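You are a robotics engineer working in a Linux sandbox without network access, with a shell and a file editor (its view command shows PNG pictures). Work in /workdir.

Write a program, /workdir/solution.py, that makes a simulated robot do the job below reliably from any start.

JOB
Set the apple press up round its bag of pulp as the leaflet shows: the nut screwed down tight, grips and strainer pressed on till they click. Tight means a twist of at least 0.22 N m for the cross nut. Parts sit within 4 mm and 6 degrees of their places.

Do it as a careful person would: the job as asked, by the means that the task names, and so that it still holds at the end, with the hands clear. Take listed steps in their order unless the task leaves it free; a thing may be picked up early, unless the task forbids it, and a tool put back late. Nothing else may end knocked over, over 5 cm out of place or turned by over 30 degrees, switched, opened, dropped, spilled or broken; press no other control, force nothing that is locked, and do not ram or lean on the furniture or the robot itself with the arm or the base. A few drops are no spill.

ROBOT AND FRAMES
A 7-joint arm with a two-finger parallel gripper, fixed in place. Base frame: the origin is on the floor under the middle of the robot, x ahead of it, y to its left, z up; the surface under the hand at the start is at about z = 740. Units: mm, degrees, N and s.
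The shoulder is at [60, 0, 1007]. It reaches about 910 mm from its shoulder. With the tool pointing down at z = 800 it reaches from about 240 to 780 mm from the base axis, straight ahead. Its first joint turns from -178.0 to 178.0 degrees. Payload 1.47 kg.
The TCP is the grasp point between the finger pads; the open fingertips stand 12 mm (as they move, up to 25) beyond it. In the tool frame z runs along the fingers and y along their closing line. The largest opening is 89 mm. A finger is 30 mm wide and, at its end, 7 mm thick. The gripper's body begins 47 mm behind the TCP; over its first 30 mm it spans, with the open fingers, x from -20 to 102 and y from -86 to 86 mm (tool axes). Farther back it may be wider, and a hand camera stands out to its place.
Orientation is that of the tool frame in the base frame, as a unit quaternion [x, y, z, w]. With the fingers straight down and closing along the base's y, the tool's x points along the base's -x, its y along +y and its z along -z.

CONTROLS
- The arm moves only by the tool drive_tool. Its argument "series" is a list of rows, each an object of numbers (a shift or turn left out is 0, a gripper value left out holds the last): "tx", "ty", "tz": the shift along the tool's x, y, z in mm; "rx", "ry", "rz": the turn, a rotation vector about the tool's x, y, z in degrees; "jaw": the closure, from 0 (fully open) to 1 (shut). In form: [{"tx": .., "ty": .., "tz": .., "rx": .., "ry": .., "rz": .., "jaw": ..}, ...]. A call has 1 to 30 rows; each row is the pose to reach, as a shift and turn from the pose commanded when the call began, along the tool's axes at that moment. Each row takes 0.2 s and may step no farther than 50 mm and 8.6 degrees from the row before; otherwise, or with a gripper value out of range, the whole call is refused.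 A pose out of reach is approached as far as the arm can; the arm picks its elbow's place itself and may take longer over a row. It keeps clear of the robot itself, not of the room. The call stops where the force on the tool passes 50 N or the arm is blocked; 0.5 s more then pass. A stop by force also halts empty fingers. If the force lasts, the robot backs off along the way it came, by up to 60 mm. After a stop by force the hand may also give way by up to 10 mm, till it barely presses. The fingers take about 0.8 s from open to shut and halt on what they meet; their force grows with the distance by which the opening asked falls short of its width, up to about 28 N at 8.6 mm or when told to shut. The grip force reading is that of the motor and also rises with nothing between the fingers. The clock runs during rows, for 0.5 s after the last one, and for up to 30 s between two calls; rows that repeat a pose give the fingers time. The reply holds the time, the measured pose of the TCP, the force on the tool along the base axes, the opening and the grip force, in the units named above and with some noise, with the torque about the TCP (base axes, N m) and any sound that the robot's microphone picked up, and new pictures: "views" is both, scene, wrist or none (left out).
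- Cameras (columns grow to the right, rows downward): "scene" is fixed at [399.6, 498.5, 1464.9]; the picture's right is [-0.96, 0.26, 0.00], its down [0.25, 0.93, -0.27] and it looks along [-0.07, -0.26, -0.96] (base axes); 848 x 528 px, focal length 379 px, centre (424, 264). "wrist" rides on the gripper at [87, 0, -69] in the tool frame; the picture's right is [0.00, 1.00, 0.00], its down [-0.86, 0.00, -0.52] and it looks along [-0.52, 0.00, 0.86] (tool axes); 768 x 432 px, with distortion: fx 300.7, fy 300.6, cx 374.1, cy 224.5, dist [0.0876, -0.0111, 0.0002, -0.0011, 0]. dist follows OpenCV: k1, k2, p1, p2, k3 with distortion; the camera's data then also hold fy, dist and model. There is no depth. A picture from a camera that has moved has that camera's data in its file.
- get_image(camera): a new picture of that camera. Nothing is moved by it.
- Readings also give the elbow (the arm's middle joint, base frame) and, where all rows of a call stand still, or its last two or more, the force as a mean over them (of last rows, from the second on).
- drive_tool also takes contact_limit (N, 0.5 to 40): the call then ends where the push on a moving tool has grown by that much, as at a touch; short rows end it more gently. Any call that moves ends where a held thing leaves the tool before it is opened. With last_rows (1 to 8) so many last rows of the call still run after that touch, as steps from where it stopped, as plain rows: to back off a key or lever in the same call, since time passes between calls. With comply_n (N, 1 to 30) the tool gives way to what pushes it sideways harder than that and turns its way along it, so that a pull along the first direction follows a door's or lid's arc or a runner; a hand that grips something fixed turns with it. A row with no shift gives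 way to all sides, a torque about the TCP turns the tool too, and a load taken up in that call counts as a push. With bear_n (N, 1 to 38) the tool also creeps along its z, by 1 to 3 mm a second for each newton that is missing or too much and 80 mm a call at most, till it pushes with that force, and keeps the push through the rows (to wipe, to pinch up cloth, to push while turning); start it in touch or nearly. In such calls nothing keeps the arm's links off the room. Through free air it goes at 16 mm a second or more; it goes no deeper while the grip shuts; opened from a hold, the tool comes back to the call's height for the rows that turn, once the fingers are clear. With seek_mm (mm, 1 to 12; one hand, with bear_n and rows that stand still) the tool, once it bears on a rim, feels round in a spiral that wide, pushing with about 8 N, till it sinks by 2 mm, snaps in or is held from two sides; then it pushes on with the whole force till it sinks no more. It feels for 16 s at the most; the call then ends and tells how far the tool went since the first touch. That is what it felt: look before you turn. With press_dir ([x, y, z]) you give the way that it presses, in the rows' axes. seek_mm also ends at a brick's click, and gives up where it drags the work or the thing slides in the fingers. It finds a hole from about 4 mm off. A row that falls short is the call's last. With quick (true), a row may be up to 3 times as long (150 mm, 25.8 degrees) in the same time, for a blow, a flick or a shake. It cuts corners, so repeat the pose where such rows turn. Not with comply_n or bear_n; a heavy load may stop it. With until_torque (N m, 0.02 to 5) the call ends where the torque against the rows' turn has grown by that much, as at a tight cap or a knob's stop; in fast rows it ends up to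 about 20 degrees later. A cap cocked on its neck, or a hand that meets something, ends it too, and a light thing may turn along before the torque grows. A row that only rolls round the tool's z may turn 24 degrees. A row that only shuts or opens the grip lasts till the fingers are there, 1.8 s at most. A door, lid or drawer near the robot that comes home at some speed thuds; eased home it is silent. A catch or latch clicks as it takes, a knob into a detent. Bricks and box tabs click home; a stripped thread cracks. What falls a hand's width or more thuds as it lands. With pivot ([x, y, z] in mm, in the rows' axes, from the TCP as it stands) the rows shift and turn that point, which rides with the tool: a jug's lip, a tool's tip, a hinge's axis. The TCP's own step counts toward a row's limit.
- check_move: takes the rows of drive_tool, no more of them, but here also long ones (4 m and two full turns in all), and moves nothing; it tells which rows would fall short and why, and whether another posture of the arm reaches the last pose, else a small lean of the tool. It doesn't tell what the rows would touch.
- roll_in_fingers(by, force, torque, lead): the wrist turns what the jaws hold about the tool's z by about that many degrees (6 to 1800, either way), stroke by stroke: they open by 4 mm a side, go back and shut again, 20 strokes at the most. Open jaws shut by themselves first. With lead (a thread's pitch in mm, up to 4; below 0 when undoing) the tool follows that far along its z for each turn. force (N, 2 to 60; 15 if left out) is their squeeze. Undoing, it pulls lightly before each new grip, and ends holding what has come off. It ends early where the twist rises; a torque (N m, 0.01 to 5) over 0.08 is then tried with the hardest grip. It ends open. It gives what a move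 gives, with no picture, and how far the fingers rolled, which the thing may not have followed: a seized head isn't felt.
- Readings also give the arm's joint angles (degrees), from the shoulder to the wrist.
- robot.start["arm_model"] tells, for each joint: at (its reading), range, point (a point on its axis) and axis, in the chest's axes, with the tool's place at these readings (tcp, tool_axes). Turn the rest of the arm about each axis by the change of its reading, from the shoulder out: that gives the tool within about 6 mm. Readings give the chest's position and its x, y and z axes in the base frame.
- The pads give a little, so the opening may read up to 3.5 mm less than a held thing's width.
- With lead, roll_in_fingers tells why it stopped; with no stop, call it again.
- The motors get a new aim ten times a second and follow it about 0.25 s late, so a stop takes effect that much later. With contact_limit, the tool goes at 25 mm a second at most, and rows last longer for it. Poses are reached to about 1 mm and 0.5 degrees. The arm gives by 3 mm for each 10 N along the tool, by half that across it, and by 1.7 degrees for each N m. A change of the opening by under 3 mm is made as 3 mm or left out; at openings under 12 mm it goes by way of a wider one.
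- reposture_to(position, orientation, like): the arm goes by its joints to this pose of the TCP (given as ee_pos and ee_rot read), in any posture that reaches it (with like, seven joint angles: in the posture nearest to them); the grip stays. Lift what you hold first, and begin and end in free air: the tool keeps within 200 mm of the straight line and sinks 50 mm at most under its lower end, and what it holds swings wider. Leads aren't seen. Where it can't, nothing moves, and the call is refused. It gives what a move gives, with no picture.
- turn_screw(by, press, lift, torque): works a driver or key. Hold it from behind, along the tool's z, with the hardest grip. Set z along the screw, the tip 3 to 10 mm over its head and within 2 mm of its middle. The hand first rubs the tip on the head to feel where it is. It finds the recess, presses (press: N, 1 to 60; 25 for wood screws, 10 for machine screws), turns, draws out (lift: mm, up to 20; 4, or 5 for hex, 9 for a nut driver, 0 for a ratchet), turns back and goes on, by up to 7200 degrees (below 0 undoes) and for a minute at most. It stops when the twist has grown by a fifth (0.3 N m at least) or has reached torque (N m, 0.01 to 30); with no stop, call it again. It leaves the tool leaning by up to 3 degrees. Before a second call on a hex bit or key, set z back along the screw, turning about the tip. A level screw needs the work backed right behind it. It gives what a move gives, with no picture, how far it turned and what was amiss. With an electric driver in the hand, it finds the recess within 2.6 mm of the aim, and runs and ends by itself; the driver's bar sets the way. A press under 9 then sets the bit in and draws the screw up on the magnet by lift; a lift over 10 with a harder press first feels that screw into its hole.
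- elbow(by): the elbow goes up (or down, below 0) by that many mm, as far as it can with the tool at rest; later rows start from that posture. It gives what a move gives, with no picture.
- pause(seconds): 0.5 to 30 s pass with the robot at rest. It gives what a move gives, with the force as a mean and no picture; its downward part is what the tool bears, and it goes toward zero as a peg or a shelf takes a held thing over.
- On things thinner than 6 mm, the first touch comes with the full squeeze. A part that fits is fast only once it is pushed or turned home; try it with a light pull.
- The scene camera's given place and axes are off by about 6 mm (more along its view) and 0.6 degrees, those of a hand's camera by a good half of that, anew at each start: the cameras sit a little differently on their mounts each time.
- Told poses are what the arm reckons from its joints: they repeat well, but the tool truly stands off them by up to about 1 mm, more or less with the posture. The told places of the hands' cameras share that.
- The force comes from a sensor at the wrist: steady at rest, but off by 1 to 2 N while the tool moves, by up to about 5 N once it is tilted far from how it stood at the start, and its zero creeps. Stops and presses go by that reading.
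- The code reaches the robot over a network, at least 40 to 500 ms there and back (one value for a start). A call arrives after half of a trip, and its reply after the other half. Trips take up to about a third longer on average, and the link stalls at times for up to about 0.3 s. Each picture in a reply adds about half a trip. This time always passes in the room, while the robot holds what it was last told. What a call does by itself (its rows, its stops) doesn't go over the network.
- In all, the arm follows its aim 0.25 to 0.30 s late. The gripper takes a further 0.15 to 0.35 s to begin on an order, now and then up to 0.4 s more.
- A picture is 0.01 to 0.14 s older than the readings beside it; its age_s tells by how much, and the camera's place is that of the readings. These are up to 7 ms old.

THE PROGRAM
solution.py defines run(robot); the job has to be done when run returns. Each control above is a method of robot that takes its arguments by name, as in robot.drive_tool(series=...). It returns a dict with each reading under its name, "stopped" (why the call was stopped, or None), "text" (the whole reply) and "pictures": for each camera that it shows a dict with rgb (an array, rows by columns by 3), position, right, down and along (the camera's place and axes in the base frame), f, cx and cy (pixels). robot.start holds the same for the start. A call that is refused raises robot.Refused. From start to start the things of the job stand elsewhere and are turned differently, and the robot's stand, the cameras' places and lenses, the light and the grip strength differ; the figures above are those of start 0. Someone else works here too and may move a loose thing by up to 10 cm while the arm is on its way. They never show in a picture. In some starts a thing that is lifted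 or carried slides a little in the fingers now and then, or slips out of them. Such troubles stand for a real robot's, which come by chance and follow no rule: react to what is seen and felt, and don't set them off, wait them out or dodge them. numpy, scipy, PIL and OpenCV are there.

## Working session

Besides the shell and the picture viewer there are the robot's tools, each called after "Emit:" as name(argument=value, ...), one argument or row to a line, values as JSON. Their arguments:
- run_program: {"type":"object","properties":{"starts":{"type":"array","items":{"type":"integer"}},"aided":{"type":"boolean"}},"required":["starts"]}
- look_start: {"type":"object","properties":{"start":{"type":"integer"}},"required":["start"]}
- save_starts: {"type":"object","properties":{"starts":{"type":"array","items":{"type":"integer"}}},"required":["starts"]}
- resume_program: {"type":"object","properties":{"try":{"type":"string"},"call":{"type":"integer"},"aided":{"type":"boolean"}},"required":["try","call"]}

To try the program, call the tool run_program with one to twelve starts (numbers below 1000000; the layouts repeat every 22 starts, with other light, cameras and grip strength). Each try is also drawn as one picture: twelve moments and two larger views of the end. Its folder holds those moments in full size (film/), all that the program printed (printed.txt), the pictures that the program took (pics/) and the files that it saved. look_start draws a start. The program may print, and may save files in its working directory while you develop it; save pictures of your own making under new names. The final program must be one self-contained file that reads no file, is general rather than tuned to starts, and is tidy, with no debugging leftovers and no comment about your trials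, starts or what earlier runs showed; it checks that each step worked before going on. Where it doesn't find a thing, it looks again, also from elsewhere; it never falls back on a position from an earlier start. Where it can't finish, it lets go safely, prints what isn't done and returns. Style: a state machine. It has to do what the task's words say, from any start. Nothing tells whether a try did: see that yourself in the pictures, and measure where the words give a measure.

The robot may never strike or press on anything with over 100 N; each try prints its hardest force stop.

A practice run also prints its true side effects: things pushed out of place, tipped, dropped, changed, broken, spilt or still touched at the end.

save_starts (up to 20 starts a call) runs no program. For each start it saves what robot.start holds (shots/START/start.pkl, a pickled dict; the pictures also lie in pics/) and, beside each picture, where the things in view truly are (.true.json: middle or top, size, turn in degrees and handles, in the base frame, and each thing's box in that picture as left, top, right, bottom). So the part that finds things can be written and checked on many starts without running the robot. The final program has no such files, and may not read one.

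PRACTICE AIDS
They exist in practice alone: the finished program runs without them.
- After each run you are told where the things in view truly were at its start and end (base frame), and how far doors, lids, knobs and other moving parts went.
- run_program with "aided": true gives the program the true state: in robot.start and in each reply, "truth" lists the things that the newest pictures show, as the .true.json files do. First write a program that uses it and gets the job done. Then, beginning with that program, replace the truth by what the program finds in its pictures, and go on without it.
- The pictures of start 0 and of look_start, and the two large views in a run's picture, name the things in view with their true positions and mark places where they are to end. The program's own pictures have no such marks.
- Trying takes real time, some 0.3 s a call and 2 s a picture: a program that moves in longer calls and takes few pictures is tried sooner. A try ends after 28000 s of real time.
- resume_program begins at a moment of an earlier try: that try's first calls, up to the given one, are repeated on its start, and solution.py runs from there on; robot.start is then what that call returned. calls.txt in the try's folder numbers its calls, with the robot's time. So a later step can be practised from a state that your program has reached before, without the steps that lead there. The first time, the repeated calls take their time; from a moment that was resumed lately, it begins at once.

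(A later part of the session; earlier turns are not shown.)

View /workdir/tmp/a.png

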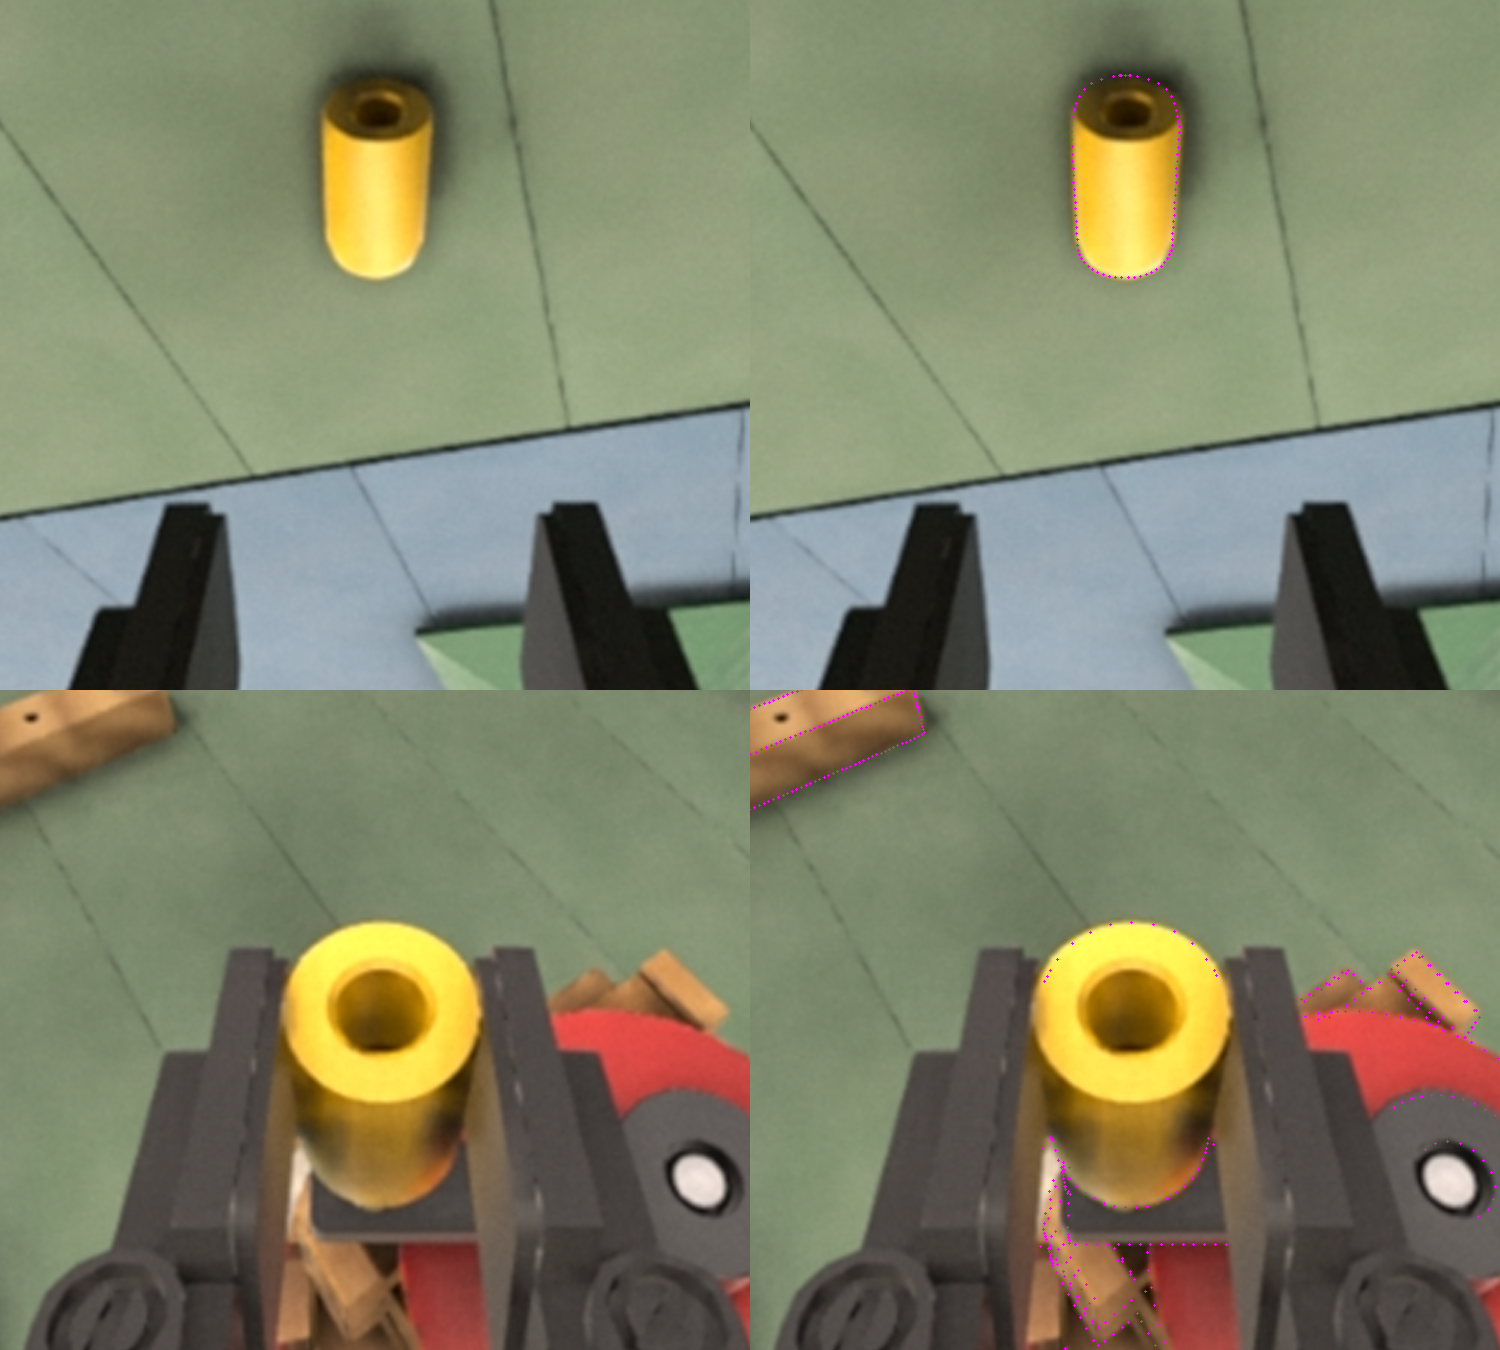

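```bash
cd /workdir; wc -l src/*.py; cat build.sh; cat dev/dbg.py; cat dev/x.py; cat src/a_geometry.py src/b_parts.py
```

```text
   193 src/a_geometry.py
   192 src/b_parts.py
   269 src/c_pictures.py
   256 src/d_finding.py
   218 src/e_arm.py
   310 src/f_planning.py
    86 src/g_steps.py
   556 src/h_job.py
  2080 total
#!/bin/sh
cd /workdir; cat src/[a-z]_*.py "$@" > solution.py; python3 -m py_compile solution.py && wc -l solution.py


# ================= dev only
import pickle, os, time
def _fmt(v):
    if isinstance(v,(float,np.floating)): return '%.2f'%v
    if isinstance(v,np.ndarray): return '['+' '.join('%.1f'%x if np.abs(v).max()>1.001 else '%.2f'%x for x in v.ravel())+']'
    return str(v)
LOG=[];SHOTS=[];CALLS=[0]
def _out(s):
    with open('log.txt','a') as f: f.write(s+'\n')
def _log(self,*v): _out('   '+' '.join(_fmt(x) for x in v))
Job.log=_log
class Counting:
    def __init__(s,robot): s._r=robot;s.start=robot.start;s.Refused=robot.Refused;s.clock=0
    def __getattr__(s,name):
        if name.startswith('_'): raise AttributeError(name)
        f=getattr(s._r,name)
        def g(**k):
            CALLS[0]+=1
            try: r=f(**k)
            except s.Refused as e: _out(f'      REFUSED {name} {e}');raise
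            s.clock=r.get('clock',s.clock)
            t=r['text']
            for key in r:
                if key not in KNOWN and not key.startswith('stopped') and r[key]: _out(f'      {name}.{key}: {str(r[key])[:300]}')
            if r.get('stopped') and 'contact_limit' not in k: _out(f'      STOP {name}: '+r['stopped'])
            return r
        return g
KNOWN={'the tool went since the first touch',"joints allow a turn about the tool's z of",'mean force','stopped','text','taken','truth','pictures','clock','ee_pos','ee_rot','wrist_force','torque','width','grasp_force','joint angles','elbow','chest position','chest axes'}
def _state(job):
    ids={id(v):k for k,v in SHAPES.items()}
    d={k:v for k,v in job.__dict__.items() if k not in('robot','arm','planner','steps','survey')}
    return dict(d=d,left=len(job.steps),camera=job.arm.camera,aim=job.arm.aim,calls=CALLS[0])
class _P(pickle.Pickler):
    def persistent_id(s,o):
        if isinstance(o,Shape):
            for k,v in SHAPES.items():
                if v is o: return k
            if o is FEET: return 'feet'
        if isinstance(o,type) and o.__name__ in globals() and o.__module__==__name__: return 'class:'+o.__name__
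class _Dummy:
    survey=plan=carry=None
class _U(pickle.Unpickler):
    def find_class(s,m,n): return _Dummy if m=='__main__' else super().find_class(m,n)
    def persistent_load(s,k): return globals()[k[6:]] if k.startswith('class:') else FEET if k=='feet' else SHAPES[k]
def _dump(o,name):
    with open(name,'wb') as f: _P(f,2).dump(o)
def _load(name): return _U(open(name,'rb')).load()
def _wrap_state(name):
    f=getattr(Job,name)
    def g(self):
        _out(f'{name} #{CALLS[0]} t{self.robot.clock:.0f} w{time.time()-T0:.0f}')
        if name in SAVE_AT and self.site:
            _dump(_state(self),f'st{CALLS[0]}.pkl')
            if STOP(self,name): return None
        try: return f(self)
        except Trouble as e: _out(f'   TROUBLE {e}');raise
    setattr(Job,name,g)
_look=Arm.look
def _look2(self):
    p=_look(self);j=JOB[0]
    if 1:
        _dump(dict(told=p.told,mount=p.camera.mount,tool=self.pose,opening=self.opening,focal=p.focal,centre=p.centre,lens=p.lens,
               rgb=cv2.imencode('.png',p.rgb.astype(np.uint8))[1],site=j.site,held=j.held,hold=j.hold,move=j.move,drift=j.drift),f'look{CALLS[0]}.pkl')
    _out(f'      look {CALLS[0]}')
    return p
Arm.look=_look2
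JOB=[None];T0=time.time();SAVE_AT=('plan','spin','lower','press_home','finish','carry','start_thread','recover')
STOP=lambda job,name:False
RESUME=None;EXTRA=None
def run(robot):
    if 'wrist' not in robot.start.get('pictures',{}): robot.start['pictures']=robot.get_image(camera='wrist')['pictures']
    job=JOB[0]=Job(Counting(robot))
    for n in STATES:
        if hasattr(Job,n): _wrap_state(n)
    if RESUME:
        s=_load(RESUME[0]);s['d'].pop('survey',0);job.__dict__.update(s['d']);job.steps=list(LEAFLET[len(LEAFLET)-s['left']:]);job.arm.camera=s['camera'];job.arm.aim=s['aim'];CALLS[0]=s['calls']
        if not hasattr(job.site,'spindle'): job.site.spindle=Thing('spindle',job.site.press.pose)
        job.planner=Planner(job.site,job.arm.kinematics);job.survey=getattr(job,RESUME[1])
    job.run()
    if EXTRA: EXTRA(job)
STATES='survey plan search approach grasp tip lift carry line_up lower release inspect recover finish start_thread spin tighten press_home give_up set_aside check_all'.split()
Job.TRIES=8
"""Sets the apple press up round its bag of pulp, in the leaflet's order.

Lengths are in mm and angles in degrees; a pose is a 4 x 4 matrix in the base frame.
"""
import itertools

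import cv2
import numpy as np
from scipy.spatial import ConvexHull
from scipy.spatial.transform import Rotation

BENCH_Z = 740.0
BENCH, WOOD, RED, GREEN, YELLOW, BLUE, DARK, WHITE, CLOTH, STEEL = range(10)


class Trouble(Exception):
    """A step didn't go as it should."""


# ---------------------------------------------------------------- poses

def shift(x=0.0, y=0.0, z=0.0):
    T = np.eye(4)
    T[:3, 3] = x, y, z
    return T


def turn(x=0.0, y=0.0, z=0.0):
    """The pose of a rotation vector."""
    T = np.eye(4)
    T[:3, :3] = cv2.Rodrigues(np.radians([x, y, z]))[0]
    return T


def nudge(v):
    return shift(*v[:3]) @ turn(*v[3:6])


def about(point, motion):
    """The motion, made about this point."""
    return shift(*point) @ motion @ shift(*-np.asarray(point))


def inverse(T):
    out = np.eye(4)
    out[:3, :3] = T[:3, :3].T
    out[:3, 3] = -T[:3, :3].T @ T[:3, 3]
    return out


def apply(T, points):
    return np.asarray(points, float) @ T[:3, :3].T + T[:3, 3]


def as_vector(T):
    """The shift and rotation vector that nudge() turns into T."""
    return np.r_[T[:3, 3], Rotation.from_matrix(T[:3, :3]).as_rotvec(degrees=True)]


def length(v):
    return np.linalg.norm(v, axis=-1)


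def unit(v):
    return v / np.maximum(length(v), 1e-9)[..., None]


def wrap(angle):
    return (angle + 180.0) % 360.0 - 180.0


def bearing(v):
    return np.degrees(np.arctan2(v[1], v[0]))


def angle_between(a, b):
    return np.degrees(np.arccos(np.clip(unit(a) @ unit(b), -1, 1)))


def blend(A, B, share):
    """The pose that share of the way from A to B."""
    return A @ nudge(as_vector(inverse(A) @ B) * share)


def nearest_on(way, point):
    """The pose on a way through poses that comes nearest to a point."""
    poses = []
    for A, B in zip(way, way[1:]):
        span = (B - A)[:3, 3]
        poses.append(blend(A, B, np.clip((point - A[:3, 3]) @ span / (span @ span + 1e-9), 0, 1)))
    return min(poses, key=lambda pose: length(pose[:3, 3] - point))


# ---------------------------------------------------------------- shapes

def arc(radius, first=0.0, last=360.0, centre=(0.0, 0.0)):
    count = int(np.ceil(abs(last - first) / np.clip(55 / np.sqrt(radius), 5, 20)))
    a = np.radians(np.linspace(first, last, count + 1))
    return np.c_[np.cos(a), np.sin(a)] * radius + centre


def level(outline, z):
    return np.c_[outline, np.full(len(outline), float(z))]


def prism(outline, low, high):
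    return np.r_[level(outline, low), level(outline, high)]


def box(xs, ys, zs):
    return np.array(list(itertools.product(xs, ys, zs)), float)


def lathe(*rings, centre=(0.0, 0.0)):
    """A convex turned body from (radius, height) pairs."""
    angles = np.radians(np.arange(0.5, 24, 1 if rings[0][0] < 20 else 0.5) * 15)
    circle = np.c_[np.cos(angles), np.sin(angles)]
    return np.vstack([level(circle * radius + centre, z) for radius, z in rings])


def sector(inner, outer, first, last, low, high):
    return prism(np.r_[arc(outer, first, last), arc(inner, first, last)[[0, -1]]], low, high)


def centroid(hull):
    inside = hull.points.mean(0)
    cones = hull.points[hull.simplices] - inside
    return inside + np.average(cones.sum(1) / 4, 0, np.abs(np.linalg.det(cones)))


class Shape:
    """A rigid thing made of convex solids, each (corners, colour), and of marks on its faces,
    each (line, normal).  It knows its edges, what it hides and how far points are from it."""

    def __init__(self, solids, marks=(), step=3.0):
        hulls = [ConvexHull(corners) for corners, _ in solids]
        faces = [np.unique(hull.equations.round(5) + 0.0, axis=0) for hull in hulls]
        self.solids = [(hull.points[hull.vertices], colour) for hull, (_, colour) in zip(hulls, solids)]
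        self.planes = np.vstack(faces).astype(np.float32)
        self.firsts = np.cumsum([0] + [len(f) for f in faces[:-1]])
        self.palette = sorted({colour for _, colour in solids} - {STEEL}) or [STEEL]
        self.corners = np.vstack([corners for corners, _ in self.solids])
        self.low, self.high = self.corners.min(0), self.corners.max(0)
        self.middle = (self.low + self.high) / 2
        self.radius = length(self.corners - self.middle).max()
        self.hull = ConvexHull(self.corners).equations
        self.balance = np.average([centroid(hull) for hull in hulls], 0, [hull.volume for hull in hulls])
        edges = [edge for hull, (_, colour) in zip(hulls, solids) for edge in self._edges(hull, colour)]
        edges += [(a, b, normal, normal, -1, True) for line, normal in marks for a, b in zip(line, line[1:])]
        self._sample(edges, step)

    @staticmethod
    def _edges(hull, colour):
        for i, (triangle, neighbours) in enumerate(zip(hull.simplices, hull.neighbors)):
            for k, j in enumerate(neighbours):
                one, other = hull.equations[i, :3], hull.equations[j, :3]
                if i < j and one @ other < 0.99995:
                    a, b = hull.points[np.delete(triangle, k)]
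                    yield a, b, one, other, colour, one @ other < 0.6

    def _sample(self, edges, step):
        rows = []
        for a, b, one, other, colour, sharp in edges:
            count = max(1, int(round(length(b - a) / step)))
            for share in (np.arange(count) + 0.5) / count:
                rows.append(np.r_[a + (b - a) * share, unit(b - a), one, other, colour, sharp])
        rows = np.array(rows)
        point, one, other = rows[:, 0:3], rows[:, 6:9], rows[:, 9:12]
        cosine = (one * other).sum(1, keepdims=True)
        bare = np.ones(len(rows), bool)
        for normal, away in ((one, other), (other, one)):
            bare &= self.distance(point + 0.2 * normal - 0.3 * unit(away - cosine * normal)) > 0
        rows = rows[bare]
        self.points, self.tangents = rows[:, 0:3], rows[:, 3:6]
        self.normals = rows[:, 6:12].reshape(-1, 2, 3)
        self.colours, self.sharp = rows[:, 12].astype(int), rows[:, 13] > 0

    def distance(self, points):
        """A lower bound of each point's distance; below 0 inside."""
        height = points.astype(np.float32) @ self.planes[:, :3].T + self.planes[:, 3]
        return np.maximum.reduceat(height, self.firsts, axis=1).min(1)

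    def first_hit(self, eye, points):
        """For the rays from the eye through the points: the share of the way at which each
        meets the shape (infinite if it doesn't), and the colour that it meets."""
        height = self.planes[:, :3] @ eye.astype(np.float32) + self.planes[:, 3]
        slope = (points - eye).astype(np.float32) @ self.planes[:, :3].T
        slope[slope == 0] = 1e-9
        share = -height / slope
        enter = np.maximum.reduceat(np.where(slope < 0, share, 0), self.firsts, axis=1)
        leave = np.minimum.reduceat(np.where(slope > 0, share, np.inf), self.firsts, axis=1)
        enter[enter >= leave] = np.inf
        return enter.min(1), np.array([colour for _, colour in self.solids])[enter.argmin(1)]


# ---------------------------------------------------------------- the press and its parts
# A part's origin lies in its underside as assembled.  The press's origin is on the bench
# under the spindle, with the spout toward -x.

UP = np.array([0.0, 0.0, 1.0])
TRAY_Z, BAG_Z, SPINDLE_Z = 70.0, 150.0, 282.0
CRIB, PIN_Y, PEG_X, HUB_RADIUS, OUTLET_X, DISH_X = 38.0, 100.0, 58.0, 15.0, -138.7, -164.0


def ring(radius, z, centre=(0.0, 0.0), normal=UP):
    return level(arc(radius, centre=centre), z), normal


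def press_shape():
    tray, rim = (TRAY_Z - 6, TRAY_Z), (TRAY_Z - 6, TRAY_Z + 12)
    solids = [(prism(arc(116.7), *tray), WHITE),
              (prism(arc(68), TRAY_Z, BAG_Z - 2), CLOTH),
              (box((-162, -110), (-25, 25), tray), WHITE),
              (box((-162, -159), (-25, 25), rim), WHITE),
              (box((-112.7, -108.7), (-33.7, 33.7), (0, 6)), DARK)]
    solids += [(sector(114, 117, a, a + 10.6, *rim), WHITE) for a in np.arange(32) * 10.5 - 168]
    marks = [ring(6.8, TRAY_Z, (OUTLET_X, 0))]
    for side, colour in ((1, GREEN), (-1, RED)):
        solids += [(box((-162, -113), (22 * side, 25 * side), rim), WHITE),
                   (box((-200, -110), (29.7 * side, 33.7 * side), (0, 6)), DARK),
                   (prism(arc(8.5, centre=(0, PIN_Y * side)), TRAY_Z, TRAY_Z + 20), WHITE)]
        marks.append(ring(5.2, TRAY_Z + 20, (0, PIN_Y * side)))
        solids += [(sector(89.4, 100.2, a, a + 10, TRAY_Z - 1, TRAY_Z + 0.4) * [side, side, 1], colour)
                   for a in range(-60, 60, 10)]
    return Shape(solids, marks, step=5)


def feet_shape():
    return Shape([(apply(turn(z=a), corners), DARK) for a in (45, 135, 225, 315)
                  for corners in (box((112, 152), (-13, 13), (0, 10)), box((90, 128), (-8, 8), (5, 64)))], step=8)


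def basket_shape(colour, lug_top):
    solids = [(sector(76.7, 84, 16.3 * k - 6.6, 16.3 * k + 6.6, 0, 105), WOOD) for k in range(-5, 6)]
    solids.append((box((71, 80), (-6.3, 6.3), (0, 105)), WOOD))
    solids += [(sector(84, 86, a, a + 11, low, low + 21), colour)
               for a in range(-88, 88, 11) for low in (15.5, 65.5)]
    marks = []
    for side in (1, -1):
        web = np.array([[4, 85.5], [22, 82.5], [6.8, 104.2], [4, 100]]) * [1, side]
        solids += [(lathe((8, lug_top - 10), (8, lug_top), centre=(0, PIN_Y * side)), colour),
                   (prism(web, lug_top - 10, lug_top), colour)]
        marks.append(ring(5.0, lug_top, (0, PIN_Y * side)))
    return Shape(solids, marks, step=4)


def notched_bar(reach, low, high, underneath):
    """The solids and marks of a bar along x with two bevelled notches on top, and maybe underneath."""
    bevel, depth, half = 1.2, 4.0, (-11, 11)
    inner, outer, foot = CRIB - 11.5, CRIB + 11.5, low + bevel * underneath
    solids = [box((-reach, reach), half, (low + depth * underneath, high - depth))]
    solids += [np.r_[box((a, b), half, (foot, high - bevel)), box((a + bevel, b - bevel), half, (low, high))]
               for a, b in ((-reach, -outer), (-inner, inner), (outer, reach))]
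    marks = []
    for side, (x, out) in itertools.product((1, -1), ((reach, 1), (outer, -1), (inner, 1))):
        base = (x + 0.05 * out, (foot if x == reach else high - depth) + 0.05, (out, 0, 0.5 * (x < reach)))
        for at, z, normal in ((x - bevel * out, high, UP), (x, high - bevel, (out, 0, 0.4)), base):
            marks.append((box((side * at,), half, (z,)), unit(np.multiply(normal, (side, 1, 1)))))
    return [(corners, WOOD) for corners in solids], marks


def half_plate_shape():
    batten, (solids, marks) = shift(CRIB) @ turn(z=90), notched_bar(55, 13.55, 36, False)
    solids = [(apply(batten, corners), WOOD) for corners, _ in solids] + [(box((7.3, 69.1), (-9, 9), (0, 13.6)), WOOD)]
    solids += [(prism(np.r_[arc(74.4, 6.0, 89.3), [[0.9, 7.8]]] * [1, side], 0, 13.6), WOOD) for side in (1, -1)]
    return Shape(solids, [(apply(batten, line), batten[:3, :3] @ normal) for line, normal in marks])


def nut_shape():
    bar = np.r_[box((-68.6, 68.6), (-7.6, 7.6), (9.5, 17.8)), box((-68.6, 68.6), (-6.2, 6.2), (8.1, 19.2))]
    solids, marks = [(lathe((HUB_RADIUS, 0), (HUB_RADIUS, 24)), DARK), (bar, DARK)], [ring(6.6, 24), ring(6.6, 0, normal=-UP)]
    for centre in ((-PEG_X, 0), (PEG_X, 0)):
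        solids.append((lathe((4.9, 18), (4.9, 37.8), (3.7, 39.8), centre=centre), STEEL))
        marks.append(ring(3.7, 39.9, centre))
    return Shape(solids, marks, step=2)


def dish_shape():
    angles = np.radians([90 * corner + a for corner in range(4) for a in (0.1, 30, 60, 89.9)])
    outward = np.c_[np.cos(angles), np.sin(angles)]
    profile = ((7.5, 0), (9.5, 2), (9.5, 42.9), (8.4, 44), (7.9, 44), (6.7, 42.8), (6.7, 3))
    ribs = np.stack([level(np.sign(outward) * [40.5, 18.5] + radius * outward, z) for radius, z in profile], 1)
    walls = [np.r_[one, other] for one, other in zip(ribs, np.roll(ribs, 1, 0))]
    return Shape([(corners, BLUE) for corners in (prism(ribs[:, 0, :2], 0, 3), *walls)])


FEET = feet_shape()
RACK_HOLES, RACK_SEATS = (-55.0, 0.0, 55.0), {"pin": 4.0, "strainer": 31.0}
SHAPES = {
    "green half": basket_shape(GREEN, 76.0),
    "red half": basket_shape(RED, 86.8),
    "pin": Shape([(lathe((3.1, 0), (3.1, 80)), STEEL), (lathe((7.9, 79), (7.9, 97)), YELLOW),
                  (lathe((9.4, 96), (9.4, 100.5), (8, 102)), YELLOW)], step=2),
    "half plate": half_plate_shape(),
    "block": Shape(*notched_bar(60, 0, 24, True)),
    "thrust plate": Shape([(lathe((52, 0), (52, 7.8)), RED), (lathe((16.8, 7), (16.8, 26)), RED)],
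                          [ring(7, 26), ring(7, 0, normal=-UP)]),
    "nut": nut_shape(),
    "grip": Shape([(lathe((12, 0), (12, 36), (10.5, 41), (6, 44)), YELLOW)], [ring(5.2, 0, normal=-UP)], step=2),
    "dish": dish_shape(),
    "strainer": Shape([(lathe((6.6, 0), (6.6, 13)), STEEL), (lathe((13.8, 12), (13.8, 36.5), (8, 41)), STEEL)], step=2),
    "rack": Shape([(box((-80, 80), (-18, 18), (0, 43)), WOOD)]),
    "press": press_shape(),
    "spindle": Shape([(lathe((5.8, BAG_Z - 3), (5.8, SPINDLE_Z - 2), (4, SPINDLE_Z)), STEEL)], step=2),
}


def grounded(shape, down):
    """The pose in which a shape touches a level at z = 0 with this direction of it down."""
    pose = np.eye(4)
    pose[:3, :3] = Rotation.align_vectors([-UP], [down])[0].as_matrix()
    return shift(*-apply(pose, shape.middle)[:2], -apply(pose, shape.corners)[:, 2].min()) @ pose


def resting(shape, down):
    """The pose into which a shape rolls on a level at z = 0, if it is let go with this direction down."""
    down, hull = unit(np.array(down, float)), shape.hull
    for _ in range(250):
        lever = shape.corners[(shape.corners @ down).argmax()] - shape.balance
        down = unit(down - 0.01 * unit(lever - (lever @ down) * down))
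    return grounded(shape, hull[(hull[:, :3] @ down).argmax(), :3])


# The sides on which a part may lie, the likely ones first.
BASKET_SIDES = [-UP, (1, 0, 0), (-1, 0, 0), UP]
SIDES = {"green half": BASKET_SIDES, "red half": BASKET_SIDES, "half plate": [-UP, UP, (-1, 0, 0.1)],
         "block": [-UP, (1, 0, 0), (0, 1, 0)], "thrust plate": [-UP, UP], "nut": [-UP, (0, 1, 0), UP],
         "grip": [-UP, (1, 0, 0), UP], "dish": [-UP, (1, 0, 0), (0, 1, 0), UP], "pin": [(1, 0, 0)], "strainer": [(1, 0, 0), UP]}
USUAL_SIDES = {"nut": 2, "grip": 2, "pin": 0, "strainer": 0}
RESTS = {kind: [resting(SHAPES[kind], side) for side in sides] for kind, sides in SIDES.items()}
RESTS.update({kind: [np.eye(4)] for kind in ("rack", "press")})


class Thing:
    """A thing of the job and where it is; it unpacks as (shape, pose).  Once it is part of
    the assembly, its seat is where it is meant to be in the press's frame."""

    def __init__(self, kind, pose):
        self.kind, self.shape, self.pose, self.seat = kind, SHAPES[kind], pose, np.eye(4)

    def __iter__(self):
        return iter((self.shape, self.pose))

    @property
    def centre(self):
        return apply(self.pose, self.shape.middle)


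# ---------------------------------------------------------------- the hand

MAX_OPENING = 89.0


def fingertip(opening):
    """How far the fingertips stand beyond the TCP."""
    return float(np.interp(opening, [0, 18, 27, 40, 54, 71, 89], [23.9, 24.8, 24.8, 23.9, 21.9, 18.1, 12]))


HAND = Shape([(np.r_[box((-20, 30), (-48, 48), (-47,)), box((-25, 31), (-52, 52), (-75, -100)),
                     box((-38, 38), (-50, 50), (-135, -160))], WHITE),
              (box((-39, 39), (-54, 39), (-160, -205)), WHITE),
              (box((-59, -24), (-26, 26), (-82, -124)), DARK),
              (apply(shift(93, 0, -79) @ turn(y=-31), box((-15, 15), (-15, 15), (-14, 8))), DARK),
              (np.r_[box((36, 44), (-7, 7), (-120, -132)), box((80, 92), (-7, 7), (-82, -92))], DARK)], step=8)
# An open finger's outline as the hand camera sees it: lines with y counted from the pad, and the way out across each.
FINGER_OUTLINE = [((-14.2, 0, -22), (-14.2, 0, 5), (-1.5, 0, 0)), ((-9, 0, 11), (9, 0, 11), (0, -1, 0)),
                  ((14, 3.3, 12.3), (14, 6.3, 12.3), (0.9, 0, 0.5)), ((15, 7.8, 9), (15, 7.8, -3), (0, 1, 0)),
                  ((14, 9.55, -8), (14, 9.6, -24), (0, 1, 0))]
FINGER_SHAPES = {}


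def finger_shape(opening):
    opening = int(round(opening))
    if opening not in FINGER_SHAPES:
        gap, tip, solids = opening / 2, fingertip(opening), []
        for side in (1, -1):
            def span(near, far):
                return side * (gap + near), side * (gap + far)
            solids += [(box((-15, 15), span(0, 7), (tip, tip - 38)), DARK),
                       (np.r_[box((-9, 9), span(6, 11), (tip - 6, tip - 30)),
                              box((-12, 12), span(6, 19), (tip - 36, tip - 50))], DARK),
                       (np.r_[box((-15, 15), span(2, 24), (tip - 42, tip - 50)),
                              box((-15, 15), span(-8, 47 - 0.05 * opening), (tip - 68, tip - 84))], DARK)]
        FINGER_SHAPES[opening] = Shape(solids, step=4)
    return FINGER_SHAPES[opening]
```

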